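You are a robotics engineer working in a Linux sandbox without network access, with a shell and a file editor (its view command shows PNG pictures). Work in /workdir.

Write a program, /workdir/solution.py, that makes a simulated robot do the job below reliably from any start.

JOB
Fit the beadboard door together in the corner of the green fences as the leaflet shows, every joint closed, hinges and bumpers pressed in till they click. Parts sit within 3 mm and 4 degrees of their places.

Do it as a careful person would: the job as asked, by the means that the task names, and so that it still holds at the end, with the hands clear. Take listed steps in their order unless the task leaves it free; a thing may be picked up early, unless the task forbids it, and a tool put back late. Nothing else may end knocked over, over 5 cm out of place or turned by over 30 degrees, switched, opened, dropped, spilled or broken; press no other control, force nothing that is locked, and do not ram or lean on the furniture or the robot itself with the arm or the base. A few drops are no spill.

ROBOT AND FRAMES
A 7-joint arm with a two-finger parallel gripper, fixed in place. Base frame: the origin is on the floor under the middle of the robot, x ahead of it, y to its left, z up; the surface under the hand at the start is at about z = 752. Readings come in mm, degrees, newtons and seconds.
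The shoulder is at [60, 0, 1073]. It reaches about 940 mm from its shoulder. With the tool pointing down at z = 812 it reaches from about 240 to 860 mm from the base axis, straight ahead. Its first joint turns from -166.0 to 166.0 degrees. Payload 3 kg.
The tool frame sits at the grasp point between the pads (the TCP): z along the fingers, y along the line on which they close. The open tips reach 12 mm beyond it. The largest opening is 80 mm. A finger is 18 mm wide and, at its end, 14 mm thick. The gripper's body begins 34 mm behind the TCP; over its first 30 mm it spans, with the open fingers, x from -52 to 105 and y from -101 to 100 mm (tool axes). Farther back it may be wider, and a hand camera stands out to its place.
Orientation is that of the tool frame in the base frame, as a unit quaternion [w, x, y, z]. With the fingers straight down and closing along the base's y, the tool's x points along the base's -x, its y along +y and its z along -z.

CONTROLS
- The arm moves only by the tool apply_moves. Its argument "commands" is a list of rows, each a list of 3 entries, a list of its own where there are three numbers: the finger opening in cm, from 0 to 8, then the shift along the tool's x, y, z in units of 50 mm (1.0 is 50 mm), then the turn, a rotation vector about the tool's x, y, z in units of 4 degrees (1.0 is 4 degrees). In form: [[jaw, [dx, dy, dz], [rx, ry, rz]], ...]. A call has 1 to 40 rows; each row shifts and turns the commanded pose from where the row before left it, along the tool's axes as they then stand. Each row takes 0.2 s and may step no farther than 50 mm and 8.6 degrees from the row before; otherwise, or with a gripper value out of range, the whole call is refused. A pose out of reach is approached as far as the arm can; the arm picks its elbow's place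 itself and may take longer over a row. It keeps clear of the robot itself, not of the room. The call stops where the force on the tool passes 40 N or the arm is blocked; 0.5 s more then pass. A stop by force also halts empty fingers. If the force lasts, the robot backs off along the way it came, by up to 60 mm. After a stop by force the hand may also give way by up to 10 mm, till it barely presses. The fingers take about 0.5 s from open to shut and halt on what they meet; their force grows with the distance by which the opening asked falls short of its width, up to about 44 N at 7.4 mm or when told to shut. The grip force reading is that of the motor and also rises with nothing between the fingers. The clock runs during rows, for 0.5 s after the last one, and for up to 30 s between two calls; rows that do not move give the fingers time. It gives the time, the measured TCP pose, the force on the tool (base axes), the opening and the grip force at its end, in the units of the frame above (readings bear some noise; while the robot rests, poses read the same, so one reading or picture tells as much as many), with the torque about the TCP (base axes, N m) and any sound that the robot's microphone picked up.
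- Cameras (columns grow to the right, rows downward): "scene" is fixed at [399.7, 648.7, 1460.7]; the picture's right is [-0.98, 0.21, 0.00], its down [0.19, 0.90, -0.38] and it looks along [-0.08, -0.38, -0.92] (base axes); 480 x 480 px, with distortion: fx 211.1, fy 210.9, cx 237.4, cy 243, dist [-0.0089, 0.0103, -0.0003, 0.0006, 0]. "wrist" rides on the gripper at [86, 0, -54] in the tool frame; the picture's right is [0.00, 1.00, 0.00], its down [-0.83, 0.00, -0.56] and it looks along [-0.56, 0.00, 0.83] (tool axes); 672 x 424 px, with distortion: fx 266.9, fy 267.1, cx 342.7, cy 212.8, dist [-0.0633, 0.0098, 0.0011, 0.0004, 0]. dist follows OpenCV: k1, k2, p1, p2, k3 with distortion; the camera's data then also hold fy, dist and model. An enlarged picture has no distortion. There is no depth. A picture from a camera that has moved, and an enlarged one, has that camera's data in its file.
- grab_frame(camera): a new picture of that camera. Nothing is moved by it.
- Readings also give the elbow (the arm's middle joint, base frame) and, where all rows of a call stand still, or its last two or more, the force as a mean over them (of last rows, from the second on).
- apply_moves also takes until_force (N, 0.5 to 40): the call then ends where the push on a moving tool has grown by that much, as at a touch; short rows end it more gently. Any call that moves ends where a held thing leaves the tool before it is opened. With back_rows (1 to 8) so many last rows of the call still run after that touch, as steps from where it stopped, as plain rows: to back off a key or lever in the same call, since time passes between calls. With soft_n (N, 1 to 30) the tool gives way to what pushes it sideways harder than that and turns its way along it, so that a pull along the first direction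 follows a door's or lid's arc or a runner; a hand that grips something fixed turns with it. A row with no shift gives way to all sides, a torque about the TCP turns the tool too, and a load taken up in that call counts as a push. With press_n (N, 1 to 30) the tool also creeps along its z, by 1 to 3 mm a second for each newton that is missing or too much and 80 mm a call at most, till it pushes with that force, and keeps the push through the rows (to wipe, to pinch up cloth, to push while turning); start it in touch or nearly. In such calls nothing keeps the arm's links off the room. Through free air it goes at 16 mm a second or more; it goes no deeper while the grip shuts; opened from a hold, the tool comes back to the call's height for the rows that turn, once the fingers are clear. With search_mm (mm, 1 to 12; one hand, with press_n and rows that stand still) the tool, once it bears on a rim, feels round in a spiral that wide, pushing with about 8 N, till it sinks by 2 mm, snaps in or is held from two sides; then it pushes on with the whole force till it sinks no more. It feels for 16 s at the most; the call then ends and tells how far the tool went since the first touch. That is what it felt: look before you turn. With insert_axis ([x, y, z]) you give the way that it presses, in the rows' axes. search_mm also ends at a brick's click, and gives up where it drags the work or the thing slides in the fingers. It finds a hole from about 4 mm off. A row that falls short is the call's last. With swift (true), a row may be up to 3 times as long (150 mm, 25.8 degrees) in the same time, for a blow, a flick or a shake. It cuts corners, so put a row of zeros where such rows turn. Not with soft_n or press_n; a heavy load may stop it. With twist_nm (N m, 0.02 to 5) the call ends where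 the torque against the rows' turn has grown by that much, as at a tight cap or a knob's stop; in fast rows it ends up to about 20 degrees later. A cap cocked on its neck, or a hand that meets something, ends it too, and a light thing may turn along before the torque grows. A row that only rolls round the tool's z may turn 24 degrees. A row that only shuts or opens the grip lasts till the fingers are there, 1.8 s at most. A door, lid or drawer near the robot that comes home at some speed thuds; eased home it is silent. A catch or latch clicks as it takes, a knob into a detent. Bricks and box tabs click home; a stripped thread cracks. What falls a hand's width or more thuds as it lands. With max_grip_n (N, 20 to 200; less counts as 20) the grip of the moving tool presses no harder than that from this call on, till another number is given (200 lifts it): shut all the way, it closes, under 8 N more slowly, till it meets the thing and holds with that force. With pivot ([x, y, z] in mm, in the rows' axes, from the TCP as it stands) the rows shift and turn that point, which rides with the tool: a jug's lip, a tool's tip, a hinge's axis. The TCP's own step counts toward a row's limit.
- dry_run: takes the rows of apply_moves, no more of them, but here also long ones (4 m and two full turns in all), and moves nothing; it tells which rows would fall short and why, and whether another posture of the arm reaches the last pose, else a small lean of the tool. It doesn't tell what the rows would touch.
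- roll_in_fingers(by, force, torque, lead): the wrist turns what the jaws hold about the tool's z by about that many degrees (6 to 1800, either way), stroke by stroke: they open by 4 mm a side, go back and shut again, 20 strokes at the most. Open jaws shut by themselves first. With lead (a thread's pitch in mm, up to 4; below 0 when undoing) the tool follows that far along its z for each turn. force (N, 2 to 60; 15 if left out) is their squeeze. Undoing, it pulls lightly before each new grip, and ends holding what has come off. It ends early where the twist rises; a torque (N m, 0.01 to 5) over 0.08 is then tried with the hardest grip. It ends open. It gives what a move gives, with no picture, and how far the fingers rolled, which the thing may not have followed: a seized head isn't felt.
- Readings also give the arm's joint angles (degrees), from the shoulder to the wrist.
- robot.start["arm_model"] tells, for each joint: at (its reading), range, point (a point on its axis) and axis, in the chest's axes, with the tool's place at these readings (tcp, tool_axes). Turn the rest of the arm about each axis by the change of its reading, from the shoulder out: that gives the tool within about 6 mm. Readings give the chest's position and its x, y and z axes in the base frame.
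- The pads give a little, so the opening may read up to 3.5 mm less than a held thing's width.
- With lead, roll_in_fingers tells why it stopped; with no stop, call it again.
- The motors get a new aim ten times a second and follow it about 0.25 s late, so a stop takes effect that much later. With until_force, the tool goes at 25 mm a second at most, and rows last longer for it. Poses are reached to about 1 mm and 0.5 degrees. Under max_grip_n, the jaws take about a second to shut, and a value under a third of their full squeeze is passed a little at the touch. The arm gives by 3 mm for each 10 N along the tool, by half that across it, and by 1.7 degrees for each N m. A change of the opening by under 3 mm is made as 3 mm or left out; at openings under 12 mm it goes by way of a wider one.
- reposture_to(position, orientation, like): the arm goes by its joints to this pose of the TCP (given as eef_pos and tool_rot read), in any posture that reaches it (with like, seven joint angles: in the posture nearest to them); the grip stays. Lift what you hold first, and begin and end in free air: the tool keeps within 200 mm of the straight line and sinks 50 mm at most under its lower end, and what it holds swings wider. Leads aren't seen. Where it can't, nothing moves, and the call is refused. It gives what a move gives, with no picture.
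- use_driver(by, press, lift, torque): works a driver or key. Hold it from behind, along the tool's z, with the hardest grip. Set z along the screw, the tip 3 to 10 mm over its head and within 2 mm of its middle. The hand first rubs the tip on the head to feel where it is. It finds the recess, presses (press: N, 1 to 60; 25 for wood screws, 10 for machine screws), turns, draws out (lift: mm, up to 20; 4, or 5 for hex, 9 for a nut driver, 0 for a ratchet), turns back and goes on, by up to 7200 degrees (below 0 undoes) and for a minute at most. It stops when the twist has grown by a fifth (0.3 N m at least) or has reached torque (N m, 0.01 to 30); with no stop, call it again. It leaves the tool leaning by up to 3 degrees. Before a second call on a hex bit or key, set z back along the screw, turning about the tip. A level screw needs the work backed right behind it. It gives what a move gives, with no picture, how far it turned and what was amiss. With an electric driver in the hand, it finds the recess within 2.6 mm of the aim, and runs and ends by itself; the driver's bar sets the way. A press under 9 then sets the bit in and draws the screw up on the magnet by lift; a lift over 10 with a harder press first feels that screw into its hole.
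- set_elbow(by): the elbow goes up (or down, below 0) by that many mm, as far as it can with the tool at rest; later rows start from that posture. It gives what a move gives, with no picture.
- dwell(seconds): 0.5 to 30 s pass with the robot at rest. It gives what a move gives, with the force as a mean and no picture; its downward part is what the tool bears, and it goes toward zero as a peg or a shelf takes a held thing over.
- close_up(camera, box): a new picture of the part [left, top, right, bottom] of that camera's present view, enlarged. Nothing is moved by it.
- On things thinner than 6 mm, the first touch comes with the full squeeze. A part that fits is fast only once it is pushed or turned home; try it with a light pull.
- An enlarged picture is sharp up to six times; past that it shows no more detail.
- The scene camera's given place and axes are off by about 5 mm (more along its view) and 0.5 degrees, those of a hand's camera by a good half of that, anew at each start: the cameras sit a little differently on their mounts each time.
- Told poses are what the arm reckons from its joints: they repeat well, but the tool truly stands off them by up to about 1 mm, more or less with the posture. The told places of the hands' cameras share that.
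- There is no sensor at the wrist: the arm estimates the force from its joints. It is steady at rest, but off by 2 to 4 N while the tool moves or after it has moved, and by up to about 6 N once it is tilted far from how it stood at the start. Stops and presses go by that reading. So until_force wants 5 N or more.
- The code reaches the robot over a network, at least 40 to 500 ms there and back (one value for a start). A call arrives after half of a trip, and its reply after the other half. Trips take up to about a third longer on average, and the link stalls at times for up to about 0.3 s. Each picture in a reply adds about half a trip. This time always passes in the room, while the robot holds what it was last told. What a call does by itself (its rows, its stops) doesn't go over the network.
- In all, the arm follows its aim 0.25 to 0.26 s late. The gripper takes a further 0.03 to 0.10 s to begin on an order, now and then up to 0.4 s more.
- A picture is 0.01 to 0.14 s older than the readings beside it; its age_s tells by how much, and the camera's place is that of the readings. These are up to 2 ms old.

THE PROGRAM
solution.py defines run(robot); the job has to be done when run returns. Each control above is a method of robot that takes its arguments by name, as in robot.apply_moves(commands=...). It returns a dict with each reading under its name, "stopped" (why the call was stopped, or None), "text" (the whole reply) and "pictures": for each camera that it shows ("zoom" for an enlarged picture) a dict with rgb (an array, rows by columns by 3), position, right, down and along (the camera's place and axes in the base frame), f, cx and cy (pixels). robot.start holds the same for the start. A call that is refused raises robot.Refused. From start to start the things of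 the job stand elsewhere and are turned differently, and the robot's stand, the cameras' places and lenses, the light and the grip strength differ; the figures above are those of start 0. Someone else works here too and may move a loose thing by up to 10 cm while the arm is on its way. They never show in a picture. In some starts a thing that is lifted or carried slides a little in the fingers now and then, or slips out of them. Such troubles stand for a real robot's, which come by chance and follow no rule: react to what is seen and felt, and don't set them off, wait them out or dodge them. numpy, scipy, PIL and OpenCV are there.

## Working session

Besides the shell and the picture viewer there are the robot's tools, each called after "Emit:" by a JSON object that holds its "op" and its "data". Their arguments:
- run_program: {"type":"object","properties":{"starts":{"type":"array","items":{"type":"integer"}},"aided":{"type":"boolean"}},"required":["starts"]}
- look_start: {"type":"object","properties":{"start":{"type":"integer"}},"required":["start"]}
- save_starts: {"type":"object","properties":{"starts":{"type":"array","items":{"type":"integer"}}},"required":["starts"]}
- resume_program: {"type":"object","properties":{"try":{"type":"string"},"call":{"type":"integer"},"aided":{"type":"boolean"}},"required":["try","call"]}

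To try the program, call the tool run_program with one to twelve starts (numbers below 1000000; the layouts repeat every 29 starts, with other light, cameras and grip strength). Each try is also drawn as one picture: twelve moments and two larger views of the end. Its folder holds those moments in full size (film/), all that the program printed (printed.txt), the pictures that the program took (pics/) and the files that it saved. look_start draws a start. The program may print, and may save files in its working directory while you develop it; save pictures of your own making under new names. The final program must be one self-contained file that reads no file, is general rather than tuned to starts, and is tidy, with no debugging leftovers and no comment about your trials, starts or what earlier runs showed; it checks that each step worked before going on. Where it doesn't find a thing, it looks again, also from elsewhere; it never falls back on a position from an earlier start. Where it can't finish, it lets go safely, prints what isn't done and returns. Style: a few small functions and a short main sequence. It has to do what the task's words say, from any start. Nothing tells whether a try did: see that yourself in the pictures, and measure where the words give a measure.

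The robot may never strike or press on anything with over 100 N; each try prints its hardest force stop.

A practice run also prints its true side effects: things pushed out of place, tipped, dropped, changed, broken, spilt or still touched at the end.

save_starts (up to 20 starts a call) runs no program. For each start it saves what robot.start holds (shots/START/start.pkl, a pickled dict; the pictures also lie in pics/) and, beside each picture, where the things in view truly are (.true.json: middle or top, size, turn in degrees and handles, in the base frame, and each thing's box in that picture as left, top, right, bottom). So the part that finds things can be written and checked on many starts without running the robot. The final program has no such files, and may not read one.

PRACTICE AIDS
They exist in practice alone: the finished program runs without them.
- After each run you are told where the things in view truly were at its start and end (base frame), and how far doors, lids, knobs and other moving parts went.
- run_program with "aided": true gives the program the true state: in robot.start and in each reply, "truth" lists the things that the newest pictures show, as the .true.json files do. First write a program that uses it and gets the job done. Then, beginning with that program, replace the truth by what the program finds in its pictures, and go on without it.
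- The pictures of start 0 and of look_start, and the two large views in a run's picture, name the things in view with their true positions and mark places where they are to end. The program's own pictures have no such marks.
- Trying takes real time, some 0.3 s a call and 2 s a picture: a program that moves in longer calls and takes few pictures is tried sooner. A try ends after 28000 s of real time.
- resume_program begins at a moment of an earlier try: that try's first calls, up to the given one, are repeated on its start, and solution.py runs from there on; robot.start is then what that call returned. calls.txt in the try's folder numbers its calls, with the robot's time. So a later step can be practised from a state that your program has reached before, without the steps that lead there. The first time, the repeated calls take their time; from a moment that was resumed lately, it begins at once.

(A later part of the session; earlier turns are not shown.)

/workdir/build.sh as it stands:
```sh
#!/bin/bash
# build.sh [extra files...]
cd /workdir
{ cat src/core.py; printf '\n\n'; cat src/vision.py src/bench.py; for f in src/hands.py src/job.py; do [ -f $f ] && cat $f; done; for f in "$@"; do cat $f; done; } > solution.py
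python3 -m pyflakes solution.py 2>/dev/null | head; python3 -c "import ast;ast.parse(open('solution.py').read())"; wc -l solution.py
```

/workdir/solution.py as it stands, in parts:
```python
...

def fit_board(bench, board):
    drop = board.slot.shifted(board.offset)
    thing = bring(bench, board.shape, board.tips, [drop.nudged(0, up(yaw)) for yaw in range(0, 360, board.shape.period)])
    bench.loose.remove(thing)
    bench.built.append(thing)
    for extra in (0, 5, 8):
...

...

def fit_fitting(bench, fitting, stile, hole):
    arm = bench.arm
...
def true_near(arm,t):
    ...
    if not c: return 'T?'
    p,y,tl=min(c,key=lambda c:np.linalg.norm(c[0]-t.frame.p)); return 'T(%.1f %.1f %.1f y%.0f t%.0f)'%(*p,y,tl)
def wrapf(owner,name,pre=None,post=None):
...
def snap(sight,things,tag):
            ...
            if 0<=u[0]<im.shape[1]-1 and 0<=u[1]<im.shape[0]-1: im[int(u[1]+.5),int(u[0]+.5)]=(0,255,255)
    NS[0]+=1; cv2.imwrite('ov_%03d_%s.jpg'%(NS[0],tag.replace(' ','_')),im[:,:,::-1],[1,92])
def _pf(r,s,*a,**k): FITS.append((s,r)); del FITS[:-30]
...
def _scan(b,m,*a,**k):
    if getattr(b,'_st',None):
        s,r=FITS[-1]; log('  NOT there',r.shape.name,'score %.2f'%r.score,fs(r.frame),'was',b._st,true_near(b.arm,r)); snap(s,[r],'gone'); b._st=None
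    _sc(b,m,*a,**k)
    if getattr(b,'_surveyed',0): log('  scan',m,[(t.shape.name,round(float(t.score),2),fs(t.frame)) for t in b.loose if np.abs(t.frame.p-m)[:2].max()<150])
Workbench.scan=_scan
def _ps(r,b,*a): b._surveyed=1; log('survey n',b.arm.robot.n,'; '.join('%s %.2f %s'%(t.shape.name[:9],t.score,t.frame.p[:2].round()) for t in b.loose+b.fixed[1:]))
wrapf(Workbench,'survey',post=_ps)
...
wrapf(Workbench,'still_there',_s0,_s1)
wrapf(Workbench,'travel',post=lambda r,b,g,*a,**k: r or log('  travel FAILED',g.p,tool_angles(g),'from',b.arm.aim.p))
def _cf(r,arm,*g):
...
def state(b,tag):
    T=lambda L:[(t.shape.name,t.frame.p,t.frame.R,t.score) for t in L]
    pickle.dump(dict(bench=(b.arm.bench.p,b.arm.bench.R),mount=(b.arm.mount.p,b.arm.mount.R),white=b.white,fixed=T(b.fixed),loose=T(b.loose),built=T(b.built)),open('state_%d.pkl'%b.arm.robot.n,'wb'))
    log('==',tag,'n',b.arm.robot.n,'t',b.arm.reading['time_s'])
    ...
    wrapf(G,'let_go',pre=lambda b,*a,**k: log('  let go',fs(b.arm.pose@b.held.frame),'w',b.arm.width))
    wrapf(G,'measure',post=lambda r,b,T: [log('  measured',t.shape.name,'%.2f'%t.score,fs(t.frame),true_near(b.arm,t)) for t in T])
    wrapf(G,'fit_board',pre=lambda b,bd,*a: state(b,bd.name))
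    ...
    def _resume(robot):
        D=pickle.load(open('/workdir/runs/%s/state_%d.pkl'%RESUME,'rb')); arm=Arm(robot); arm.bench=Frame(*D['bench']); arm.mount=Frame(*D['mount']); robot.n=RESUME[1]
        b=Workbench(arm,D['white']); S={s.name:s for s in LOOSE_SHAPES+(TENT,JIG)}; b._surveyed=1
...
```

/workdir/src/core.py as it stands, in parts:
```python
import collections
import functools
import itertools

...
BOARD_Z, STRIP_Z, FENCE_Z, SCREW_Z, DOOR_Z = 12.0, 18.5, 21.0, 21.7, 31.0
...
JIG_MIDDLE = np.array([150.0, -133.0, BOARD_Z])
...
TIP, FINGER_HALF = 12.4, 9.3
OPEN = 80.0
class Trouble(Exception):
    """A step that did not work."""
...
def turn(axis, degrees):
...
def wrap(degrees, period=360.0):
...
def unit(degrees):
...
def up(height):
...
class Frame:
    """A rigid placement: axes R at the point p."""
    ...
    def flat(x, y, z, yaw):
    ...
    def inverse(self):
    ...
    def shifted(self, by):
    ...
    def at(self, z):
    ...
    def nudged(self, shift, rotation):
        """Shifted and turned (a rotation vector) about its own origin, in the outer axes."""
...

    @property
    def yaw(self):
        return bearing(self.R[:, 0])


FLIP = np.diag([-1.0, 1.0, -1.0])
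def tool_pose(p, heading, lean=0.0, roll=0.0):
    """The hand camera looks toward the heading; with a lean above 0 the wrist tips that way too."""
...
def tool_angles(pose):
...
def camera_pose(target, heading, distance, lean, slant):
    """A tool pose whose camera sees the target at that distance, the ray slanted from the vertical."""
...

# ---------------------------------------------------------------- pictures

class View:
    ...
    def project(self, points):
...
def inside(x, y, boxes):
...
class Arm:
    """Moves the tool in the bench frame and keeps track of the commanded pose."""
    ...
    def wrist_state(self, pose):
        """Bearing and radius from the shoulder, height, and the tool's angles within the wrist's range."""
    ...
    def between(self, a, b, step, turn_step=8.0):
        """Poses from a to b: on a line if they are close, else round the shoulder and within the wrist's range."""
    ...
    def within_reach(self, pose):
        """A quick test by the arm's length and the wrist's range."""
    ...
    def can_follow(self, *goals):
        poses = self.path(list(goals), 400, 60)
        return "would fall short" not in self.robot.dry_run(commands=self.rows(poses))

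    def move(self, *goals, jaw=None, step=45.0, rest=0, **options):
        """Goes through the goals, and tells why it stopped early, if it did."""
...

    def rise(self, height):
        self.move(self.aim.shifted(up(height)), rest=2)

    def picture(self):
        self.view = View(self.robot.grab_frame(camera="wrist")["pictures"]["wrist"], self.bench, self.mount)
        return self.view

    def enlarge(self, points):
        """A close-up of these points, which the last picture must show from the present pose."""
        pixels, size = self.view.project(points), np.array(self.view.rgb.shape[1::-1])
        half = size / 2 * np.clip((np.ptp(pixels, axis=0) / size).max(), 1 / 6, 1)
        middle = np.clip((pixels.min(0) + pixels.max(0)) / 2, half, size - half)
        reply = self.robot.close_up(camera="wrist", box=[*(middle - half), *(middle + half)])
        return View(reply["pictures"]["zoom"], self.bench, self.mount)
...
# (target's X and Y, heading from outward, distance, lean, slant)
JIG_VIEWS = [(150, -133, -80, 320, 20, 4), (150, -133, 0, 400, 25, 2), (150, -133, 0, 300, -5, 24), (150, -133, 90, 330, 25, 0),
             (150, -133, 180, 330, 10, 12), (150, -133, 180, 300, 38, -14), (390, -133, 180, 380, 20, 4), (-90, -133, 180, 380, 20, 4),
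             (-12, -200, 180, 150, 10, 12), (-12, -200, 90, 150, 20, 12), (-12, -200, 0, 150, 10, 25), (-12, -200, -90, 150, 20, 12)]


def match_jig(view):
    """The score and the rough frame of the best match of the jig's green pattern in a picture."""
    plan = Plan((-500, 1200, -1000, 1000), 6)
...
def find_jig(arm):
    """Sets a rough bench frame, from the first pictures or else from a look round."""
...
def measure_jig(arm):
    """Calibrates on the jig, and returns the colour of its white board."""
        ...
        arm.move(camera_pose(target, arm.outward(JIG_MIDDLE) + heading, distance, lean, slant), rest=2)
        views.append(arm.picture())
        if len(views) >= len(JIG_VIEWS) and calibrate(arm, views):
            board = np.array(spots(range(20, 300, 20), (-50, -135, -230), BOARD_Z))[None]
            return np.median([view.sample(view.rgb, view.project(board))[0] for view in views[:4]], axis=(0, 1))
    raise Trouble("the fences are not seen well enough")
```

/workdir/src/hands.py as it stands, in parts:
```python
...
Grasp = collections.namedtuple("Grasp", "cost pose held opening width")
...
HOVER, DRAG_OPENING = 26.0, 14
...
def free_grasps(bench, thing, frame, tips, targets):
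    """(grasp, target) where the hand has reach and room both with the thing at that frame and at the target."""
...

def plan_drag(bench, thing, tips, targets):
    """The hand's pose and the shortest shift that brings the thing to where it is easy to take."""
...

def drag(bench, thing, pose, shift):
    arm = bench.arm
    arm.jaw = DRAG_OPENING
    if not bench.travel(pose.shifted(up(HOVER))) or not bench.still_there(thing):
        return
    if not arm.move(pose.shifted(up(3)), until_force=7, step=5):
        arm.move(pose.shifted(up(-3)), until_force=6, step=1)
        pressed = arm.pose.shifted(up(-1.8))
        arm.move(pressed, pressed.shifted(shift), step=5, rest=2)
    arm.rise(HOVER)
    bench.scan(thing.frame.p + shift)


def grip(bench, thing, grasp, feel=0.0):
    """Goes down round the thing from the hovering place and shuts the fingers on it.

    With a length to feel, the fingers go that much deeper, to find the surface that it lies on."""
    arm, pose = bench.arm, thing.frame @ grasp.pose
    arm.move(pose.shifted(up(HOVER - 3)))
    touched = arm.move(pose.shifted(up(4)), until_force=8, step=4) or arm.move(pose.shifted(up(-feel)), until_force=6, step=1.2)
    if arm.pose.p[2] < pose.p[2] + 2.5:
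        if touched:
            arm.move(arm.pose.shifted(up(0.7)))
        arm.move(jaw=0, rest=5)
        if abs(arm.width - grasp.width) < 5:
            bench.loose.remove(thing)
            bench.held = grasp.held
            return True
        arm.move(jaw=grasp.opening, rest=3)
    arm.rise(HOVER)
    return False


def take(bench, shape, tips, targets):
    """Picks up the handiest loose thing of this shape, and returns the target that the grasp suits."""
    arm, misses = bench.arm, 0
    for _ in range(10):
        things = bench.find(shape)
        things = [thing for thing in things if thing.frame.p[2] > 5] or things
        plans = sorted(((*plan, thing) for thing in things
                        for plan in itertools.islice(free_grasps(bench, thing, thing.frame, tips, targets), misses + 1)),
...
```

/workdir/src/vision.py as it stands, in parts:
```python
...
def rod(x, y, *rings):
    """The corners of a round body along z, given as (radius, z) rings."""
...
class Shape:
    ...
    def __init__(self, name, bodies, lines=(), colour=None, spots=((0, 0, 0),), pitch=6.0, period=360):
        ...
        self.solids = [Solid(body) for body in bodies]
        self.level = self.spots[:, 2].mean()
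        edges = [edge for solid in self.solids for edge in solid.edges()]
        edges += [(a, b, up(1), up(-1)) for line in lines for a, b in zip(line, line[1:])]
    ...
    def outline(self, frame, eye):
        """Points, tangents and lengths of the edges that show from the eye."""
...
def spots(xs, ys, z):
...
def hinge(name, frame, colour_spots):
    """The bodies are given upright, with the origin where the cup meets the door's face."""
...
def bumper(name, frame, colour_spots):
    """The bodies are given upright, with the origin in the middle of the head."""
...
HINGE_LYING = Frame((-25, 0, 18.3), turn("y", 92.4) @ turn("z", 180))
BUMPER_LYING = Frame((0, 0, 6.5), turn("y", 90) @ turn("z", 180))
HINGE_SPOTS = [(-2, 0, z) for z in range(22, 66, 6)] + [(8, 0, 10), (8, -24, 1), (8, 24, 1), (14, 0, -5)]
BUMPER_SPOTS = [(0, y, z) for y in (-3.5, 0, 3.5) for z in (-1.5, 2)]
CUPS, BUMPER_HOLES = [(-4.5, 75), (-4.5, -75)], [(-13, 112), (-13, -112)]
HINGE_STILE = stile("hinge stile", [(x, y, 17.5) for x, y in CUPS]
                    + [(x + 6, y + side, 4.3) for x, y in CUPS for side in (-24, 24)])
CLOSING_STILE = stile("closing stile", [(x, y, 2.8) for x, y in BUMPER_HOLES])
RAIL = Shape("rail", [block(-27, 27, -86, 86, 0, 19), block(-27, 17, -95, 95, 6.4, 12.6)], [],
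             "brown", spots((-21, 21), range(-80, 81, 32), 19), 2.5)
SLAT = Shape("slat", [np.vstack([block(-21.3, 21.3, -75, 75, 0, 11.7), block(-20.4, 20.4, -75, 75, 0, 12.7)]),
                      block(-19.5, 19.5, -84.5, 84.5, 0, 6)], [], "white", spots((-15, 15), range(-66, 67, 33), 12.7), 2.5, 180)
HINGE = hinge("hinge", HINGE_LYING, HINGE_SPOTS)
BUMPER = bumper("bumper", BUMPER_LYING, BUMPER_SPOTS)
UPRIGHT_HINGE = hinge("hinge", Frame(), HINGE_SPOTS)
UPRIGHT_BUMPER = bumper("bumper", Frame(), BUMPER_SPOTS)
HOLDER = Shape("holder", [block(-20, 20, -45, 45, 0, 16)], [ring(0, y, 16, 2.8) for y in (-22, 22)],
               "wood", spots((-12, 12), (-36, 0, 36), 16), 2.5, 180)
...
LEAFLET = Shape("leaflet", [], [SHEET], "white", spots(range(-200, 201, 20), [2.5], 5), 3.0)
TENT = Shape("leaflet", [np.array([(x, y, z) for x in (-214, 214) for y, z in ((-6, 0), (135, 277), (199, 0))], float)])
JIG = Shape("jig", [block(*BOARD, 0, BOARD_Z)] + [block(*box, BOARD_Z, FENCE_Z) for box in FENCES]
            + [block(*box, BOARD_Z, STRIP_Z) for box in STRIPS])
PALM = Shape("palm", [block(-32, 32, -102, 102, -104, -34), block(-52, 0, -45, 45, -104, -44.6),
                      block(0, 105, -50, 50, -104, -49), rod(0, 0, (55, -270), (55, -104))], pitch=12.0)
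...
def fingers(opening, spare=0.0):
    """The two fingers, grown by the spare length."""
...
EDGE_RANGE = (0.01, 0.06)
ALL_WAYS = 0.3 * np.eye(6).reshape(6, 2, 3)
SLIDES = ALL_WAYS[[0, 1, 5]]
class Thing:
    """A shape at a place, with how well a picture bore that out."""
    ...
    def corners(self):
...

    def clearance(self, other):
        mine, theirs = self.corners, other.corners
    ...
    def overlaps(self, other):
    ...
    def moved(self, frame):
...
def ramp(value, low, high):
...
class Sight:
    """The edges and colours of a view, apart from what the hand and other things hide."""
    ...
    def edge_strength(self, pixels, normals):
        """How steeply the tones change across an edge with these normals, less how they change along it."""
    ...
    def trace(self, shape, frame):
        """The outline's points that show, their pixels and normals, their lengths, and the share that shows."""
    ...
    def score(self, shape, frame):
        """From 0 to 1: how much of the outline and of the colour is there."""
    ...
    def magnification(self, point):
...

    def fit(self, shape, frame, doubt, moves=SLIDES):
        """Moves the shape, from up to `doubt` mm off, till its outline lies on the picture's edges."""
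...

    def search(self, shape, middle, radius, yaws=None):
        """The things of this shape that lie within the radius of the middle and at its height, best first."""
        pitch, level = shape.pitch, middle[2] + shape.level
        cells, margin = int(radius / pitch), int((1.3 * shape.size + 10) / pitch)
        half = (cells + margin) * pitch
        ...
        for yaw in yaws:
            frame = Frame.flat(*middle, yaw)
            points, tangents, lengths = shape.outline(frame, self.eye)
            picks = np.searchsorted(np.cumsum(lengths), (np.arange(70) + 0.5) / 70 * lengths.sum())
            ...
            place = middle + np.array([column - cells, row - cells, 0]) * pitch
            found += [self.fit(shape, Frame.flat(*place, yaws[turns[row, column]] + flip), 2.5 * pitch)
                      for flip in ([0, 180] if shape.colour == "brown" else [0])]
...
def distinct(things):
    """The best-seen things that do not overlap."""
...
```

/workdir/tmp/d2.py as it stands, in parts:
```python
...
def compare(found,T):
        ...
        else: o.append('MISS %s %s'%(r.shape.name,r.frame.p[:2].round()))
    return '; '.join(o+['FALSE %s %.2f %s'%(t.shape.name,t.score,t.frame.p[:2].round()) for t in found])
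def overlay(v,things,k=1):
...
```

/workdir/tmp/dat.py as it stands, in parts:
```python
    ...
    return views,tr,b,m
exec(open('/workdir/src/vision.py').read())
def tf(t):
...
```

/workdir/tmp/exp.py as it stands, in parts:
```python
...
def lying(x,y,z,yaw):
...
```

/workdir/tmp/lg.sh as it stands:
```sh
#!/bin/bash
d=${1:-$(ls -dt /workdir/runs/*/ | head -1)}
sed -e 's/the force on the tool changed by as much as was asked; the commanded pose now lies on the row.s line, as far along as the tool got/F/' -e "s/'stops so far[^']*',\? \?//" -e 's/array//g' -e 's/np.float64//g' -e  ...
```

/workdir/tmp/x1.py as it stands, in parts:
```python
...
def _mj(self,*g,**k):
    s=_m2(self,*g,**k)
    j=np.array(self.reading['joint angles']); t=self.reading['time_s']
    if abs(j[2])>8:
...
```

```bash
cd /workdir && cp -r src tmp/src_v1 && python3 - <<'E'
s=open('src/core.py').read()
s=s.replace('''    def rise(self, height):
        self.move(self.aim.shifted(up(height)), rest=2)
''','''    def rise(self, height):
        self.move(self.aim.shifted(up(height)), rest=2)

    def straighten(self):
        """Brings the elbow back on top, from where it drifts as the arm swings. The hand must be in free air."""
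        if abs(self.reading["joint angles"][2]) > 15:
            outward, _, _, heading, _, _ = self.wrist_state(self.pose)
            like = [outward + self.bench.yaw, 0, 0, 120, 0, 60, -heading]
            with contextlib.suppress(self.robot.Refused):
                self.reading = self.robot.reposture_to(position=self.reading["eef_pos"],
                                                       orientation=self.reading["tool_rot"], like=like)
                self.aim_in_base = self.bench @ self.pose
''')
s=s.replace("import collections\n","import collections\nimport contextlib\n")
a=s.index("JIG_VIEWS = ["); b=s.index("def match_jig")
s=s[:a]+'''JIG_VIEWS = [(150, -133, -80, 320, 20, 4), (150, -133, 0, 400, 25, 2), (150, -133, 0, 300, -5, 24),
             (150, -133, 90, 330, 25, 0), (390, -133, 135, 400, 24, 2), (150, -133, 170, 350, 10, 12),
             (-90, -133, 90, 400, 24, 2), (150, -133, 45, 300, 34, -10), (-12, -200, 170, 150, 5, 17),
             (-12, -200, 90, 150, 20, 12), (-12, -200, 0, 150, 10, 25), (-12, -200, -90, 150, 20, 12)]


'''+s[b:]
s=s.replace('''        views.append(arm.picture())
        if len(views) >= len(JIG_VIEWS)''','''        views.append(arm.picture())
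        if distance >= 300:
            arm.straighten()
        if len(views) >= len(JIG_VIEWS)''')
open('src/core.py','w').write(s)

s=open('src/vision.py').read()
a=s.index("    def fit(self, shape"); b=s.index("    def search(self")
s=s[:a]+'''    def pulls(self, shape, frame, span, moves):
        """For each point of the outline: how the moves shift it, where the picture's edge lies, and a weight."""
        points, pixels, normals, weights, _ = self.trace(shape, frame)
        if len(points) < 12:
            return np.zeros((0, len(moves))), np.zeros(0), np.zeros(0)
        offsets = np.linspace(-span, span, 25)
        strength = self.edge_strength(pixels[:, None] + normals[:, None] * offsets[:, None], normals[:, None])
        merit = np.sqrt(strength) * (1 - 0.4 * (offsets / span) ** 2)
        strength *= np.abs(offsets - offsets[merit.argmax(1), None]) <= max(1.0, span / 12)
        found = np.average(np.broadcast_to(offsets, strength.shape), 1, strength ** 2 + 1e-12)
        shifts = [self.view.project(frame.nudged(*move)(frame.inverse()(points))) - pixels for move in moves]
        return (shifts * normals).sum(-1).T, found, weights / weights.mean() * ramp(strength.max(1), *EDGE_RANGE)

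    def fit(self, shape, frame, doubt, moves=SLIDES, also=()):
        """Moves the shape, from up to `doubt` mm off, till its outline lies on the edges of this and other sights."""
        sights = [self, *also]
        for share in (1, 0.6, 0.35, 0.2, 0.1, 0.1):
            span = max(1.5, doubt * share * self.magnification(frame.p))
            rates, found, weights = map(np.concatenate, zip(*(s.pulls(shape, frame, span, moves) for s in sights)))
            amounts = np.zeros(len(moves))
            for scale in np.geomspace(span, max(0.5, span / 4), 6):
                trusted = rates.T * weights / (1 + ((found - rates @ amounts) / scale) ** 2) ** 2
                amounts = np.linalg.solve(trusted @ rates + 0.02 * np.eye(len(moves)), trusted @ found)
            frame = frame.nudged(*np.tensordot(amounts, moves, 1))
        return Thing(shape, frame, np.mean([sight.score(shape, frame) for sight in sights]))

'''+s[b:]
s=s.replace('''    def search(self, shape, middle, radius, yaws=None):''','''    def search(self, shape, middle, radius, yaws=None, rest=Frame()):''')
s=s.replace('''        pitch, level = shape.pitch, middle[2] + shape.level
''','''        pitch, level = shape.pitch, middle[2] + rest(shape.spots)[:, 2].mean()
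''')
s=s.replace("            frame = Frame.flat(*middle, yaw)\n","            frame = Frame.flat(*middle, yaw) @ rest\n")
s=s.replace("Frame.flat(*place, yaws[turns[row, column]] + flip), 2.5 * pitch)","Frame.flat(*place, yaws[turns[row, column]] + flip) @ rest, 2.5 * pitch)")
s=s.replace("        self.level = self.spots[:, 2].mean()\n","")
s=s.replace('''UPRIGHT_HINGE = hinge("hinge", Frame(), HINGE_SPOTS)
UPRIGHT_BUMPER = bumper("bumper", Frame(), BUMPER_SPOTS)
''','')
open('src/vision.py','w').write(s)
E
cat > src/bench.py <<'E'


# ---------------------------------------------------------------- what lies where, and the ways between

TABLE = (-470, 785, -332, 260)
WALL_X, LANE_X, LANE_Y = -499.0, (-330.0, 600.0), -130.0
LOOSE_SHAPES = (HINGE_STILE, CLOSING_STILE, RAIL, SLAT, HINGE, BUMPER, HOLDER)
LEAST_SCORE = collections.defaultdict(lambda: 0.7, {HINGE: 0.5, HOLDER: 0.6})
SURVEY = [(-330, -190), (-330, 60), (-90, 60), (-90, -190), (170, 70), (420, 60), (420, -190), (660, -190), (660, 60)]
OVER_JIG = [(60, -60), (240, -60), (240, -220), (60, -220)]
LEVELS = (0, 6, 12, 19, 25, 31)
# Ways to look at a place, the handiest first: (heading from outward, lean, slant).
OVERHEAD = [(90, 26, 0), (0, 26, 0), (135, 26, 0), (180, 26, 0), (0, 10, 20), (180, 34, -20), (0, 0, 30)]
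ASIDE = [(90, 0, 30), (-90, 0, 30), (135, 0, 30), (0, 0, 35)]


def resting_poses(shape):
    """How a fallen thing of this shape may come to lie."""
    turns = [np.eye(3)]
    if shape is HINGE:
        turns += [turn("x", 55), turn("x", -55), turn("y", 19) @ turn("x", 180), HINGE_LYING.R.T]
    if shape is BUMPER:
        turns += [turn("y", 90)]
    return [Frame(up(-(shape.corners @ R[2]).min()), R) for R in turns]


class Workbench:
    """The things on the table, as last seen."""

    def __init__(self, arm, white):
        self.arm, self.white = arm, white
        self.fixed, self.loose, self.built = [Thing(JIG, Frame())], [], []
        self.held = None

    def moving_parts(self, pose, opening, held=None):
        load = [held.moved(pose @ held.frame)] if held else []
        return [Thing(PALM, pose), Thing(fingers(round(opening)), pose)] + load

    def room(self, parts, ignore=None):
        """The least distance from these parts to the table and the things on it; none is left at the wall."""
        least_x, _, least_z = np.vstack([part.corners for part in parts]).min(0)
        others = [thing for thing in self.fixed + self.built + self.loose if thing is not ignore]
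        return min([least_z] + [part.clearance(thing) for part in parts for thing in others]) if least_x > WALL_X else 0

    def fits(self, pose, opening, margin, ignore=None):
        return self.arm.within_reach(pose) and self.room(self.moving_parts(pose, opening), ignore) > margin

    def routes(self, goal, margin):
        """Clear ways to the goal, the lowest first: straight across, or by the free lane over the jig."""
        arm = self.arm
        opening = arm.width if self.held else max(arm.jaw, arm.width)
        for rise in (0, 12, 25, 40, 55, 70, 90, 130, 200, 280):
            ends = [pose.at(max(pose.p[2], min(arm.aim.p[2], goal.p[2]) + rise)) for pose in (arm.aim, goal)]
            lane = [Frame((np.clip(end.p[0], *LANE_X), LANE_Y, end.p[2]), end.R) for end in ends]
            for route in (ends, [ends[0], *lane, ends[1]]):
                poses = [pose for a, b in zip(route, route[1:]) for pose in arm.between(a, b, 18)]
                if (all(map(arm.within_reach, poses))
                        and all(self.room(self.moving_parts(pose, opening, self.held)) > margin for pose in poses)):
                    yield route + [goal]

    def travel(self, goal, then=()):
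        """Goes to the goal clear of everything, if it can go on from there, and tells whether it arrived."""
        arm = self.arm
        for margin in (11, 25, 40):
            routes = itertools.islice(self.routes(goal, margin), 4)
            route = next((route for route in routes if arm.can_follow(*route, *then)), None)
            if not route:
                return False
            stopped = arm.move(*route, step=30 if self.held else 45, rest=2)
            if self.held and arm.width < 5:
                return False
            if not stopped:
                return True
        return False

    def go_over(self, point, distance, ways=OVERHEAD):
        """Brings the camera to a view of the point, and tells whether it found one."""
        for heading, lean, slant in ways:
            pose = camera_pose(point, self.arm.outward(point) + heading, distance, lean, slant)
            if self.fits(pose, OPEN, 12) and self.travel(pose):
                if self.fits(pose, OPEN, 45):
                    self.arm.straighten()
                return True
        return False

    def look(self, focus=None):
        """What the hand camera sees; with a focus, a close-up of those points, which must follow a plain look."""
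        view = self.arm.picture() if focus is None else self.arm.enlarge(focus)
        return Sight(view, self.white, self.fixed[1:] + [Thing(fingers(round(self.arm.width), 1.5), self.arm.pose)])

    def find_leaflet(self):
        for x in (100, 250, -50):
            self.arm.move(camera_pose(np.array([x, -230.0, 0]), 90, 390, -5, 0), rest=2)
            sight = self.look()
            found = distinct([thing for middle in (-50.0, 150.0, 350.0)
                              for thing in sight.search(LEAFLET, np.array([middle, 170, 0]), 130, range(-30, 31, 2))])
            if found and found[0].score > 0.8:
                self.fixed.append(Thing(TENT, found[0].frame))
                return
        raise Trouble("the leaflet is not in sight, so the arm cannot keep clear of it")

    def confirm(self, thing):
        """The thing as a close-up shows it, its way round included."""
        sight = self.look(thing.surroundings)
        turns = range(0, 360, 30) if thing.shape is BUMPER else range(0, thing.shape.period, 180)
        fits = [sight.fit(thing.shape, thing.frame @ Frame.flat(0, 0, 0, yaw), 3) for yaw in turns]
        return max(fits, key=lambda fit: fit.score)

    def plausible(self, thing):
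        return (inside(*thing.frame.p[:2], [TABLE]) and thing.corners[:, 2].min() > -5
                and all(thing.clearance(other) > -5 and not thing.overlaps(other) for other in self.fixed + self.built))

    def keep(self, things):
        self.loose = distinct([thing for thing in things if thing.score > LEAST_SCORE[thing.shape]])

    def scan(self, middle, radius=140):
        """Looks at a square of the table from above, and renews what is known of it."""
        self.arm.jaw = OPEN
        if self.go_over(middle, 400):
            sight = self.look()
            known = [thing for thing in self.loose if np.abs(thing.frame.p - middle)[:2].max() < radius - 25]
            found = [sight.fit(thing.shape, thing.frame, 3) for thing in known]
            found += [thing for shape in LOOSE_SHAPES for thing in sight.search(shape, middle * (1, 1, 0), radius)]
            found = [self.confirm(thing) for thing in distinct(filter(self.plausible, found)) if thing.score > 0.5]
            self.keep([thing for thing in self.loose if thing not in known] + found)

    def seek(self, shape, middle, radius=110):
        """Looks from two sides for a thing that has fallen, and so may lie askew or on top of others."""
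        area, sights = middle * (1, 1, 0) + rod(0, 0, (radius + shape.size, 15)), []
        for ways in (OVERHEAD, ASIDE):
            if self.go_over(area.mean(0), 320, ways):
                self.look()
                sights.append(self.look(area))
        guesses = [thing for sight in sights[:1] for level, rest in itertools.product(LEVELS, resting_poses(shape))
                   for thing in sight.search(shape, area.mean(0) + up(level - 15), radius, rest=rest)]
        for doubt in (12, 4):
            guesses = [sights[0].fit(shape, thing.frame, doubt, ALL_WAYS, sights[1:]) for thing in guesses]
        self.keep(self.loose + list(filter(self.plausible, guesses)))

    def look_for(self, lost):
        """Looks round the place of a loose thing that is no longer there."""
        self.loose.remove(lost)
        self.scan(lost.frame.p)
        self.seek(lost.shape, lost.frame.p)

    def survey(self):
        for x, y in SURVEY:
            self.scan(np.array([x, y, 0.0]))

    def find(self, shape):
        """The loose things of this shape; while none is known, the jig and the table are searched anew."""
        seek = functools.partial(self.seek, shape)
        searches = [(self.scan, (x + 50, y + 40)) for x, y in SURVEY] + [(seek, place) for place in OVER_JIG + SURVEY]
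        for search, place in searches:
            things = [thing for thing in self.loose if thing.shape is shape]
            if things:
                return things
            search(np.array([*place, 0.0]), 140)
        raise Trouble(f"no {shape.name} is to be found")

    def still_there(self, thing, doubt=5):
        """Renews a loose thing's place from where the hand is. If it has gone, looks round for it."""
        sight = self.look()
        for moves in (SLIDES, ALL_WAYS):
            seen = sight.fit(thing.shape, thing.frame, doubt + 1, moves)
            if seen.score > LEAST_SCORE[thing.shape] - 0.05 and np.linalg.norm(seen.frame.p - thing.frame.p) < doubt:
                thing.frame, thing.score = seen.frame, max(thing.score, seen.score)
                return True
        self.look_for(thing)
        return False
E
python3 - <<'E'
s=open('/workdir/src/vision.py').read()
s=s.replace('''    def clearance(self, other):''','''    @property
    def surroundings(self):
        return np.vstack([self.corners + 8 * unit(way) for way in range(0, 360, 90)])

    def clearance(self, other):''')
open('/workdir/src/vision.py','w').write(s)

s=open('/workdir/src/hands.py').read()
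a=s.index("def drag(bench")
s=s[:a]+'''def drag(bench, thing, pose, shift):
    arm = bench.arm
    arm.jaw = DRAG_OPENING
    if not bench.travel(pose.shifted(up(HOVER))) or not bench.still_there(thing):
        return
    if not arm.move(pose.shifted(up(3)), until_force=7, step=5):
        arm.move(pose.shifted(up(-3)), until_force=6, step=1)
        pressed = arm.pose.shifted(up(-1.8))
        arm.move(pressed, pressed.shifted(shift), step=5, rest=2)
    arm.rise(HOVER)
    bench.scan(thing.frame.p + shift / 2)


def grip(bench, thing, grasp, feel=0.0):
    """Goes down round the thing from the hovering place and shuts the fingers on it.

    With a length to feel, the fingers go that much deeper, to find the surface that it lies on."""
    arm, pose = bench.arm, thing.frame @ grasp.pose
    arm.move(pose.shifted(up(HOVER - 3)))
    touched = (arm.move(pose.shifted(up(4)), until_force=8, step=4)
               or arm.move(pose.shifted(up(-feel)), until_force=6, step=1.2))
    if arm.pose.p[2] < pose.p[2] + 2.5:
        if touched:
            arm.move(arm.pose.shifted(up(0.7)))
        arm.move(jaw=0, rest=5)
        if abs(arm.width - grasp.width) < 5:
            bench.loose.remove(thing)
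            bench.held = grasp.held
            return True
        arm.move(jaw=grasp.opening, rest=3)
    arm.rise(HOVER)
    bench.look_for(thing)
    return False


def try_grasp(bench, thing, grasp, feel=0.0):
    """Goes to the thing, checks that it is still there and grips it; tells whether it is held."""
    pose = thing.frame @ grasp.pose
    bench.arm.jaw = grasp.opening
    return (bench.travel(pose.shifted(up(HOVER)), then=[pose]) and bench.still_there(thing)
            and grip(bench, thing, grasp, feel))


def take(bench, shape, tips, targets):
    """Picks up the handiest loose thing of this shape, and returns the target that the grasp suits."""
    misses = 0
    for _ in range(14):
        things = bench.find(shape)
        things = [thing for thing in things if thing.frame.p[2] > 4 and misses < 3] or things
        plans = [(*plan, thing) for thing in things
                 for plan in itertools.islice(free_grasps(bench, thing, thing.frame, tips, targets), misses + 1)]
        if misses < min(len(plans), 5):
            grasp, target, thing = sorted(plans, key=lambda plan: plan[0].cost)[misses]
            if try_grasp(bench, thing, grasp):
                return target
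            misses += 1
        else:
            drags = ((thing, *plan) for thing in things for plan in [plan_drag(bench, thing, tips, targets)] if plan)
            for thing, pose, shift in itertools.islice(drags, 1):
                drag(bench, thing, pose, shift)
            misses = 0
    raise Trouble(f"the {shape.name} could not be picked up")


def released(bench):
    """What was held, now a loose thing where the hand last had it."""
    thing, bench.held = bench.held.moved(bench.arm.pose @ bench.held.frame), None
    bench.loose.append(thing)
    return thing


def let_go(bench, spare=6):
    arm, thing = bench.arm, released(bench)
    arm.move(arm.pose.shifted(up(0.8)))
    arm.move(jaw=arm.width + spare, rest=3)
    arm.rise(HOVER)
    return thing


def carry(bench, place):
    """Brings what is held to that place, and tells whether it is still held. If not, looks for it."""
    arm, pose = bench.arm, place @ bench.held.frame.inverse()
    arrived = bench.travel(pose) or (arm.width > 5 and bench.go_over(JIG_MIDDLE, 330) and bench.travel(pose))
    if arm.width < 5:
        bench.look_for(released(bench))
    elif not arrived:
        raise Trouble(f"there is no way to carry the {bench.held.shape.name}")
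    return bench.held is not None


def lay(bench, target):
    """Lays what is held at the target, and returns it if it is then seen there."""
    arm, pose = bench.arm, target @ bench.held.frame.inverse()
    if carry(bench, target.shifted(up(HOVER))):
        if not arm.move(pose.shifted(up(5)), until_force=7, step=4):
            arm.move(pose.shifted(up(-3)), until_force=6, step=1.5)
        thing = let_go(bench)
        thing.frame = target
        if bench.still_there(thing, 8):
            return thing
    return None


def bring(bench, shape, tips, targets):
    """Lays a loose thing of this shape at one of the targets, and returns it as it is seen there."""
    for _ in range(8):
        thing = lay(bench, take(bench, shape, tips, targets))
        if thing:
            return thing
    raise Trouble(f"the {shape.name} could not be laid down")


def push(bench, thing, slot, heading, opening, force, tips):
    """Slides the thing along the heading with the fingers' sides, till it is home or held up."""
    arm, way = bench.arm, unit(heading)
    rear, home = ((frame(thing.shape.corners) @ way).min() for frame in (thing.frame, slot))
    beside = thing.frame.at(tips + TIP).p
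    end = tool_pose(beside + (home - FINGER_HALF - beside @ way) * way, heading)
    start = end.shifted((min(rear - home, 0) - 7) * way)
    arm.jaw = opening
    if not bench.fits(start, opening, 0, thing) or not bench.travel(start.shifted(up(HOVER))):
        return
    if not arm.move(start, until_force=8, step=5):
        if not arm.move(end.shifted(-3 * way), until_force=force, step=4):
            arm.move(end.shifted((4 + 0.6 * force) * way), until_force=force, step=1.5)
        short = (end.p - arm.pose.p) @ way
        thing.frame = thing.frame.shifted((home - rear - short) * way)
        arm.move(end.shifted(-(short + 4) * way), rest=1)
    arm.rise(HOVER)
'''
open('/workdir/src/hands.py','w').write(s)
E
cat > src/job.py <<'E'


# ---------------------------------------------------------------- the boards

# A board is laid down at an offset from its slot and then pushed: (heading, opening, force, fingertip height).
Board = collections.namedtuple("Board", "name shape slot offset tips pushes")
BOARDS = [
    Board("hinge stile", HINGE_STILE, Frame.flat(27, -130, BOARD_Z, 0), (3, -14, 0), 10.5,
          [(90, 20, 12, 15), (180, 80, 12, 21)]),
    Board("first rail", RAIL, Frame.flat(140, -27, BOARD_Z, -90), (22, -3, 0), 10.5,
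          [(90, 80, 10, 21), (180, 10, 25, 15)]),
    *[Board(f"slat {k + 1}", SLAT, Frame.flat(75.7 + 42.6 * k, -130, STRIP_Z, 0), (20, -20, 0), 2.5,
            [(180, 80, 8, 21 if k < 3 else 17), (90, 0, 20, 15)]) for k in range(4)],
    Board("second rail", RAIL, Frame.flat(140, -233, BOARD_Z, 90), (22, -29, 0), 4.0,
          [(180, 10, 20, 15), (90, 80, 25, 15)]),
    Board("closing stile", CLOSING_STILE, Frame.flat(253, -130, BOARD_Z, 180), (30, -14, 0), 4.0,
          [(90, 10, 10, 15), (180, 80, 30, 15)]),
]


def measure(bench, things, slots):
    """Renews the places of things in the jig from above, and tells for each whether it lies in its slot."""
    if not bench.go_over(np.mean([slot.p for slot in slots], axis=0), 260):
        raise Trouble("there is no way to a view of the door")
    sight, verdicts = bench.look(), []
    for thing, slot in zip(things, slots):
        frames = [slot, Frame.flat(*thing.frame.p[:2], slot.p[2], thing.frame.yaw)]
        seen = max((sight.fit(thing.shape, frame, 5) for frame in frames), key=lambda fit: fit.score)
        thing.frame, thing.score = seen.frame, seen.score
        verdicts.append(seen.score > 0.5 and np.linalg.norm(seen.frame.p - slot.p) < 2.5
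                        and abs(wrap(seen.frame.yaw - slot.yaw, thing.shape.period)) < 2)
    return verdicts


def push_home(bench, board, thing):
    """Pushes the board into its slot, harder each time, and tells whether it is then seen there."""
    for extra in (0, 4, 8):
        for heading, opening, force, tips in board.pushes:
            push(bench, thing, board.slot, heading, opening, force + extra, tips)
        if all(measure(bench, [thing], [board.slot])):
            return True
    return False


def fit_board(bench, board):
    targets = [board.slot.nudged(board.offset, up(yaw)) for yaw in range(0, 360, board.shape.period)]
    for _ in range(3):
        thing = bring(bench, board.shape, board.tips, targets)
        if push_home(bench, board, thing):
            bench.loose.remove(thing)
            bench.built.append(thing)
            return
        bench.look_for(thing)
    raise Trouble(f"the {board.name} does not go home")


def close_joints(bench):
    """Pushes the outer boards home once more, and checks that every board lies in its slot."""
    boards = list(zip(BOARDS, bench.built))
    for _ in range(3):
        for board, thing in boards[-2:]:
            for stroke in board.pushes:
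                push(bench, thing, board.slot, *stroke)
        if all(measure(bench, bench.built[:len(BOARDS)], [board.slot for board in BOARDS])):
            return
    raise Trouble("not every board is seen in its slot")


# ---------------------------------------------------------------- the hinges and bumpers

# A fitting is laid on the door first, and taken again there in a slanted grip that lets it be turned upright.
Fitting = collections.namedtuple("Fitting", "shape lying stage tips hold opening width entry top")
HINGES = Fitting(HINGE, HINGE_LYING, Frame.flat(175, -130, DOOR_Z, 0), 2.0,
                 tool_pose((20, 0, 15.6), 0, 48), 34, 17.6, 11.5, (-9, 0, 69.5))
BUMPERS = Fitting(BUMPER, BUMPER_LYING, Frame.flat(262, -130, DOOR_Z, 0), 1.2,
                  tool_pose((7.95, 0, 14.2), 0, 62), 26, 11.5, 7.8, (0, 0, 4.8))
# (name, fitting, index of its stile among the boards, its seat on that stile)
SEATS = [(f"hinge {k + 1}", HINGES, 0, Frame((*CUPS[k], 19))) for k in range(2)]
SEATS += [(f"bumper {k + 1}", BUMPERS, -1, Frame.flat(*BUMPER_HOLES[k], 22.7, 180 - 90 * k)) for k in range(2)]
TAPS = [np.zeros(3)] + [radius * unit(way) for radius, step in ((1.2, 60), (2.3, 30), (3.4, 20))
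                        for way in range(0, 360, step)]


def hold_slanted(bench, fitting):
    grasp = Grasp(0, fitting.hold, Thing(fitting.shape, fitting.hold.inverse()), fitting.opening, fitting.width)
    for _ in range(6):
        thing = bring(bench, fitting.shape, fitting.tips, [fitting.stage.nudged(0, up(yaw)) for yaw in (0, -12, 12)])
        if (abs(thing.frame.yaw) < 25 and thing.frame.R[2, 2] > 0.99
                and bench.fits(thing.frame @ grasp.pose, grasp.opening, -1, thing) and try_grasp(bench, thing, grasp, 4)):
            return
    raise Trouble(f"the {fitting.shape.name} could not be taken in the slanted grip")


def sits_true(bench, fitting):
    """Whether a close-up shows the fitting where it should be in the fingers."""
    thing = bench.held.moved(bench.arm.pose @ bench.held.frame)
    bench.look()
    seen = bench.look(thing.surroundings).fit(thing.shape, thing.frame, 2, ALL_WAYS)
    slide = seen.frame(fitting.lying.p) - thing.frame(fitting.lying.p)
    return seen.score > 0.6 and np.linalg.norm(slide) < 3 and seen.frame.R[2, 0] > np.cos(np.radians(5))


def enter(arm, seated, entry):
    """Taps round till the fitting sinks into its hole."""
    for shift in TAPS:
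        aim = seated.shifted(shift)
        arm.move(aim.shifted(up(entry + 3)), rest=1)
        arm.move(aim.shifted(up(entry - 7)), until_force=6, step=1)
        if arm.pose.p[2] < seated.p[2] + entry - 3 or arm.width < 5:
            return True
        arm.rise(3)
    return False


def press(bench, top):
    """Presses on this point with the shut fingers, and tells whether a click has been heard."""
    arm, pose = bench.arm, tool_pose(top + up(TIP), 135)
    arm.jaw = 0
    if bench.travel(pose.shifted(up(HOVER))):
        for force in (30, 38):
            if "snap" not in arm.heard:
                arm.move(pose.shifted(up(10)), until_force=8)
                arm.move(pose.shifted(up(-14)), until_force=force, step=1.5)
                arm.move(arm.pose.shifted(up(4)))
        arm.rise(HOVER)
    return "snap" in arm.heard


def fit_fitting(bench, fitting, index, hole):
    arm, stile = bench.arm, bench.built[:len(BOARDS)][index]
    for _ in range(6):
        measure(bench, [stile], [BOARDS[index].slot])
        seat = stile.frame @ hole @ fitting.lying.inverse()
        hold_slanted(bench, fitting)
        if not carry(bench, seat.shifted(up(fitting.entry + 13))):
            continue
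        arm.heard = ""
        if not sits_true(bench, fitting) or not enter(arm, seat @ fitting.hold, fitting.entry):
            lay(bench, fitting.stage)
            continue
        thing = let_go(bench, 12)
        if press(bench, (stile.frame @ hole)(fitting.top)):
            bench.loose.remove(thing)
            bench.built.append(thing.moved(seat))
            return
        bench.look_for(thing)
    raise Trouble(f"the {fitting.shape.name} does not click into its hole")


# ---------------------------------------------------------------- the job

def set_up(arm):
    find_jig(arm)
    bench = Workbench(arm, measure_jig(arm))
    bench.find_leaflet()
    bench.survey()
    return bench


def give_up(arm, bench):
    """Sets down what is held and lifts the hand clear."""
    if bench and bench.held:
        arm.move(arm.aim.at(TIP), until_force=7, step=4)
        let_go(bench)
    arm.rise(40)


def run(robot):
    steps = [(board.name, fit_board, board) for board in BOARDS]
    steps += [(name, fit_fitting, *seat) for name, *seat in SEATS] + [("closing the joints", close_joints)]
    arm, bench = Arm(robot), None
    try:
        bench = set_up(arm)
        while steps:
            _, action, *details = steps[0]
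            action(bench, *details)
            del steps[0]
        print("The door is fitted together.")
    except (Trouble, robot.Refused) as trouble:
        give_up(arm, bench)
        print(f"Stopped: {trouble}. Not done: {', '.join(step[0] for step in steps)}.")
E
cat > tmp/dbg.py <<'E'


# ---- debug
import pickle, time, traceback
LOG=open('log.txt','w',buffering=1)
def log(*a): print(*[np.round(x,1) if isinstance(x,(np.ndarray,float)) else x for x in a],file=LOG)
np.set_printoptions(suppress=True)
class Tap:
    def __init__(s,r): s.r=r; s.start=r.start; s.Refused=r.Refused; s.last=None; s.n=0
    def __getattr__(s,k):
        def f(**kw):
            try: r=getattr(s.r,k)(**kw)
            except s.Refused as e: log('NOTE refused',k,str(e)[:200]); raise
            finally: s.n+=1
            if 'truth' in r and k in('grab_frame','close_up'): s.now=r['truth']
            if k in('grab_frame','close_up'): s.last=r['pictures']
            if k=='dry_run' and 'would fall short' in r: s.why=str(r['would fall short'])[:110]
            return r
        return f
def st(arm,tag):
    r=arm.reading
    log(tag,'n',arm.robot.n,'p',arm.pose.p.round(),'a',tool_angles(arm.pose).round(),'F',arm.force.round(),'w',arm.width,'J',np.round(r['joint angles']))
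_mv=Arm.move
def _move(self,*g,**k):
    s=_mv(self,*g,**k)
    if s and 'as much as was asked' not in s: st(self,'!!STOP '+s[:50])
    snd=[l for l in self.reading['text'].split('\n') if 'heard' in l]
    if snd: log('   SOUND',snd)
    return s
Arm.move=_move
_str=Arm.straighten
def _straight(a):
    j=np.round(a.reading['joint angles']); _str(a); k=np.round(a.reading['joint angles'])
    if abs(j[2])>45 or abs(k[2])>15: log('NOTE straighten',j,k)
Arm.straighten=_straight
def fs(f):
    t=np.degrees(np.arccos(min(1,f.R[2,2]))); return '(%.1f %.1f %.1f y%.1f%s)'%(*f.p,f.yaw,' t%.0f'%t if t>.5 else '')
def true_near(arm,t):
    T=getattr(arm.robot,'now',None)
    if not T: return ''
    k=t.shape.name.split()[-1]; c=[(arm.bench.inverse()(x['centre']),wrap(x['yaw']-arm.bench.yaw),x['tilt']) for x in T if x['name'].endswith(k)]
    if not c: return 'T?'
    p,y,tl=min(c,key=lambda c:np.linalg.norm(c[0]-t.frame.p)); return 'T(%.1f %.1f %.1f y%.0f t%.0f)'%(*p,y,tl)
def wrapf(owner,name,pre=None,post=None):
    f=owner[name] if isinstance(owner,dict) else getattr(owner,name)
    def g(*a,**k):
        if pre: pre(*a,**k)
        r=f(*a,**k)
        if post: post(r,*a,**k)
        return r
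    if isinstance(owner,dict): owner[name]=g
    else: setattr(owner,name,g)
G=globals(); FITS=[]; NS=[0]; SIGHTS=[]
def snap(sight,things,tag):
    v=sight.view; im=v.rgb.astype(np.uint8).copy()
    for t in things:
        P,_,_=t.shape.outline(t.frame,v.camera.p)
        for u in v.project(P):
            if 0<=u[0]<im.shape[1]-1 and 0<=u[1]<im.shape[0]-1: im[int(u[1]+.5),int(u[0]+.5)]=(0,255,255)
    NS[0]+=1; cv2.imwrite('ov_%03d_%s.jpg'%(NS[0],tag.replace(' ','_')),im[:,:,::-1],[1,92])
def _pf(r,s,*a,**k): FITS.append((s,r)); del FITS[:-30]
wrapf(Sight,'fit',post=_pf)
def _pl(r,b,*a): SIGHTS.append((r,list(b.arm.robot.last.values())[0],b.arm.pose,b.arm.width)); del SIGHTS[:-6]
wrapf(Workbench,'look',post=_pl)
def near(b,m,r=150): return ['%s %.2f %s'%(t.shape.name,t.score,fs(t.frame)) for t in b.loose if np.abs(t.frame.p-m)[:2].max()<r]
def _lf(b,t):
    if getattr(b,'_st',None):
        s,r=FITS[-2]; log('  NOT there',r.shape.name,'score %.2f'%r.score,fs(r.frame),'%.2f'%FITS[-1][1].score,'was',b._st,true_near(b.arm,r)); snap(s,[r],'gone'); b._st=None
    else: log('  LOST',t.shape.name,fs(t.frame))
wrapf(Workbench,'look_for',pre=_lf)
wrapf(Workbench,'scan',post=lambda r,b,m,*a: getattr(b,'_surveyed',0) and log('  scan',m.round(),near(b,m)))
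def pack(b):
    T=lambda L:[(t.shape.name,t.frame.p,t.frame.R,t.score) for t in L]
    return dict(bench=(b.arm.bench.p,b.arm.bench.R),mount=(b.arm.mount.p,b.arm.mount.R),white=b.white,fixed=T(b.fixed),loose=T(b.loose),built=T(b.built))
def pics(idx): return [(SIGHTS[i][1],(SIGHTS[i][2].p,SIGHTS[i][2].R),SIGHTS[i][3]) for i in idx]
def _sk0(b,sh,m,*a): b._t=time.process_time(); b._pk=pack(b)
def _sk(r,b,sh,m,*a):
    L=[t for t in b.loose if t.shape is sh and np.abs(t.frame.p-m)[:2].max()<170]
    log('  SEEK',sh.name,m.round(),['%.2f %s %s'%(t.score,fs(t.frame),true_near(b.arm,t)) for t in L] or true_near(b.arm,Thing(sh,Frame(m))),'cpu %d'%(time.process_time()-b._t),'n',b.arm.robot.n)
    for i in (-3,-1): snap(SIGHTS[i][0],L,'seek')
    pickle.dump(dict(b._pk,pics=pics((-3,-1)),shape=sh.name,middle=m,truth=getattr(b.arm.robot,'now',None)),open('seek_%d.pkl'%b.arm.robot.n,'wb'))
wrapf(Workbench,'seek',_sk0,_sk)
def _ps(r,b,*a):
    b._surveyed=1; c=collections.Counter(t.shape.name for t in b.loose)
    log('survey n',b.arm.robot.n,'' if [c[s.name] for s in LOOSE_SHAPES[:6]]==[1,1,2,4,2,2] else 'NOTE %s'%dict(c),'; '.join('%s %.2f %s'%(t.shape.name[:9],t.score,t.frame.p[:2].round()) for t in b.loose[::-1]+b.fixed[1:]))
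wrapf(Workbench,'survey',post=_ps)
def _s0(b,t,*a,**k): b._st=fs(t.frame)
def _s1(r,b,t,*a,**k):
    if r: s,f=FITS[-1]; log('  there',t.shape.name,'%.2f'%f.score,b._st,'->',fs(t.frame),true_near(b.arm,t)); snap(s,[f],t.shape.name)
    b._st=None
wrapf(Workbench,'still_there',_s0,_s1)
def _tr(r,b,g,*a,**k):
    if not r and not (b.held and b.arm.width<5): log('  travel FAILED',g.p.round(),tool_angles(g).round(),'from',b.arm.aim.p.round(),getattr(b.arm.robot,'why',''))
    b.arm.robot.why=''
wrapf(Workbench,'travel',post=_tr)
def state(b,tag):
    pickle.dump(pack(b),open('state_%d.pkl'%b.arm.robot.n,'wb'))
    log('==',tag,'n',b.arm.robot.n,'t',b.arm.reading['time_s'])
def _pu0(b,t,*a): b._f=t.frame
def _pu(r,b,t,s,h,*a): log('  push',h,'%.1f'%((s.p-t.frame.p)@unit(h)) if t.frame is not b._f else 'NOTE none')
wrapf(G,'push',_pu0,_pu)
def _g0(b,t,g,*a): log('  grip cost %d'%g.cost,tool_angles(t.frame@g.pose).round())
wrapf(G,'grip',_g0,lambda r,b,t,g,*a: r or log('  grip False'))
wrapf(G,'drag',pre=lambda b,t,p,s: log('  drag',t.shape.name,fs(t.frame),tool_angles(p).round(),s.round()))
wrapf(G,'plan_drag',post=lambda r,b,t,*a: r or log('  NOTE no drag',t.shape.name,fs(t.frame)))
wrapf(G,'let_go',pre=lambda b,*a,**k: log('  let go',fs(b.arm.pose@b.held.frame),'w',b.arm.width))
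wrapf(G,'measure',post=lambda r,b,T,S: [log('  measured',ok,t.shape.name,'%.2f'%t.score,fs(t.frame),true_near(b.arm,t)) for t,ok in zip(T,r)])
wrapf(G,'fit_board',pre=lambda b,bd,*a: state(b,bd.name))
wrapf(G,'fit_fitting',pre=lambda b,f,*a: state(b,f.shape.name))
wrapf(G,'close_joints',pre=lambda b: state(b,'close'),post=lambda r,b: log('DONE'))
wrapf(G,'give_up',pre=lambda a,b: (log('Trouble',traceback.format_exc()[-300:]),b and state(b,'gave up')))
def _lu(r,b,f):
    s,h=FITS[-1]; nom=b.arm.pose@b.held.frame; snap(s,[h],'lineup')
    log('  sits',r,'%.2f'%h.score,h.frame(f.lying.p)-nom(f.lying.p),Rotation.from_matrix(h.frame.R@nom.R.T).as_rotvec(True),'w',b.arm.width)
wrapf(G,'sits_true',post=_lu)
def _en(arm,seated,entry):
    rise=Arm.rise; T=[]
    Arm.rise=lambda a,h: (T.append(round(float(a.pose.p[2]-seated.p[2]),1)),rise(a,h))
    r=_enter(arm,seated,entry); Arm.rise=rise
    log('  enter',r,len(T),T[:4],'at',arm.pose.p-seated.p,'F',arm.force); return r
_enter=enter; enter=_en
wrapf(G,'press',post=lambda r,b,s: log('  clicked',r))
RESUME=None
def _resume(arm):
    D=pickle.load(open('/workdir/runs/%s/state_%d.pkl'%RESUME,'rb')); arm.bench=Frame(*D['bench']); arm.mount=Frame(*D['mount']); arm.robot.n=RESUME[1]
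    b=Workbench(arm,D['white']); S={s.name:s for s in LOOSE_SHAPES+(TENT,JIG)}; b._surveyed=1
    T=lambda L:[Thing(S[n],Frame(p,R),s) for n,p,R,s in L]
    b.fixed,b.loose,b.built=T(D['fixed']),T(D['loose']),T(D['built'])
    skip=[len(b.built)]
    def sk(f):
        def g(*a):
            if skip[0]: skip[0]-=1
            else: f(*a)
        return g
    G['_fb'],G['_ff']=sk(G['_fb']),sk(G['_ff'])
    return b
_fb,_ff=fit_board,fit_fitting
def fit_board(*a): _fb(*a)
def fit_fitting(*a): _ff(*a)
_su=set_up
def set_up(arm): return _resume(arm) if RESUME else _su(arm)
_run=run
def run(robot):
    try: _run(Tap(robot))
    except Exception: log(traceback.format_exc()[-600:]); print(traceback.format_exc()[-100:])
    log('cpu',time.process_time())
E
cat > tmp/odd.sh <<'E'
#!/bin/bash
# unusual lines of the logs
for d in /workdir/runs/$1*; do echo "# $(basename $d) clicks $(grep -c 'clicked True' $d/log.txt) $(grep -c DONE $d/log.txt) taps $(grep ' enter' $d/log.txt | awk '{printf "%s ",$3}') $(tail -1 $d/log.txt)"; /workdir/tmp/lg.sh $d | awk '/^==/{h=$0} /STOP|NOT|FAILED|False|Trouble|Error|thud|drag|LOST|SEEK/{if(h){print h;h=""}; print}' | cut -c1-${2:-170} | uniq | head -${3:-14}; done
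E
./build.sh tmp/dbg.py
```

```text
1414 solution.py
```

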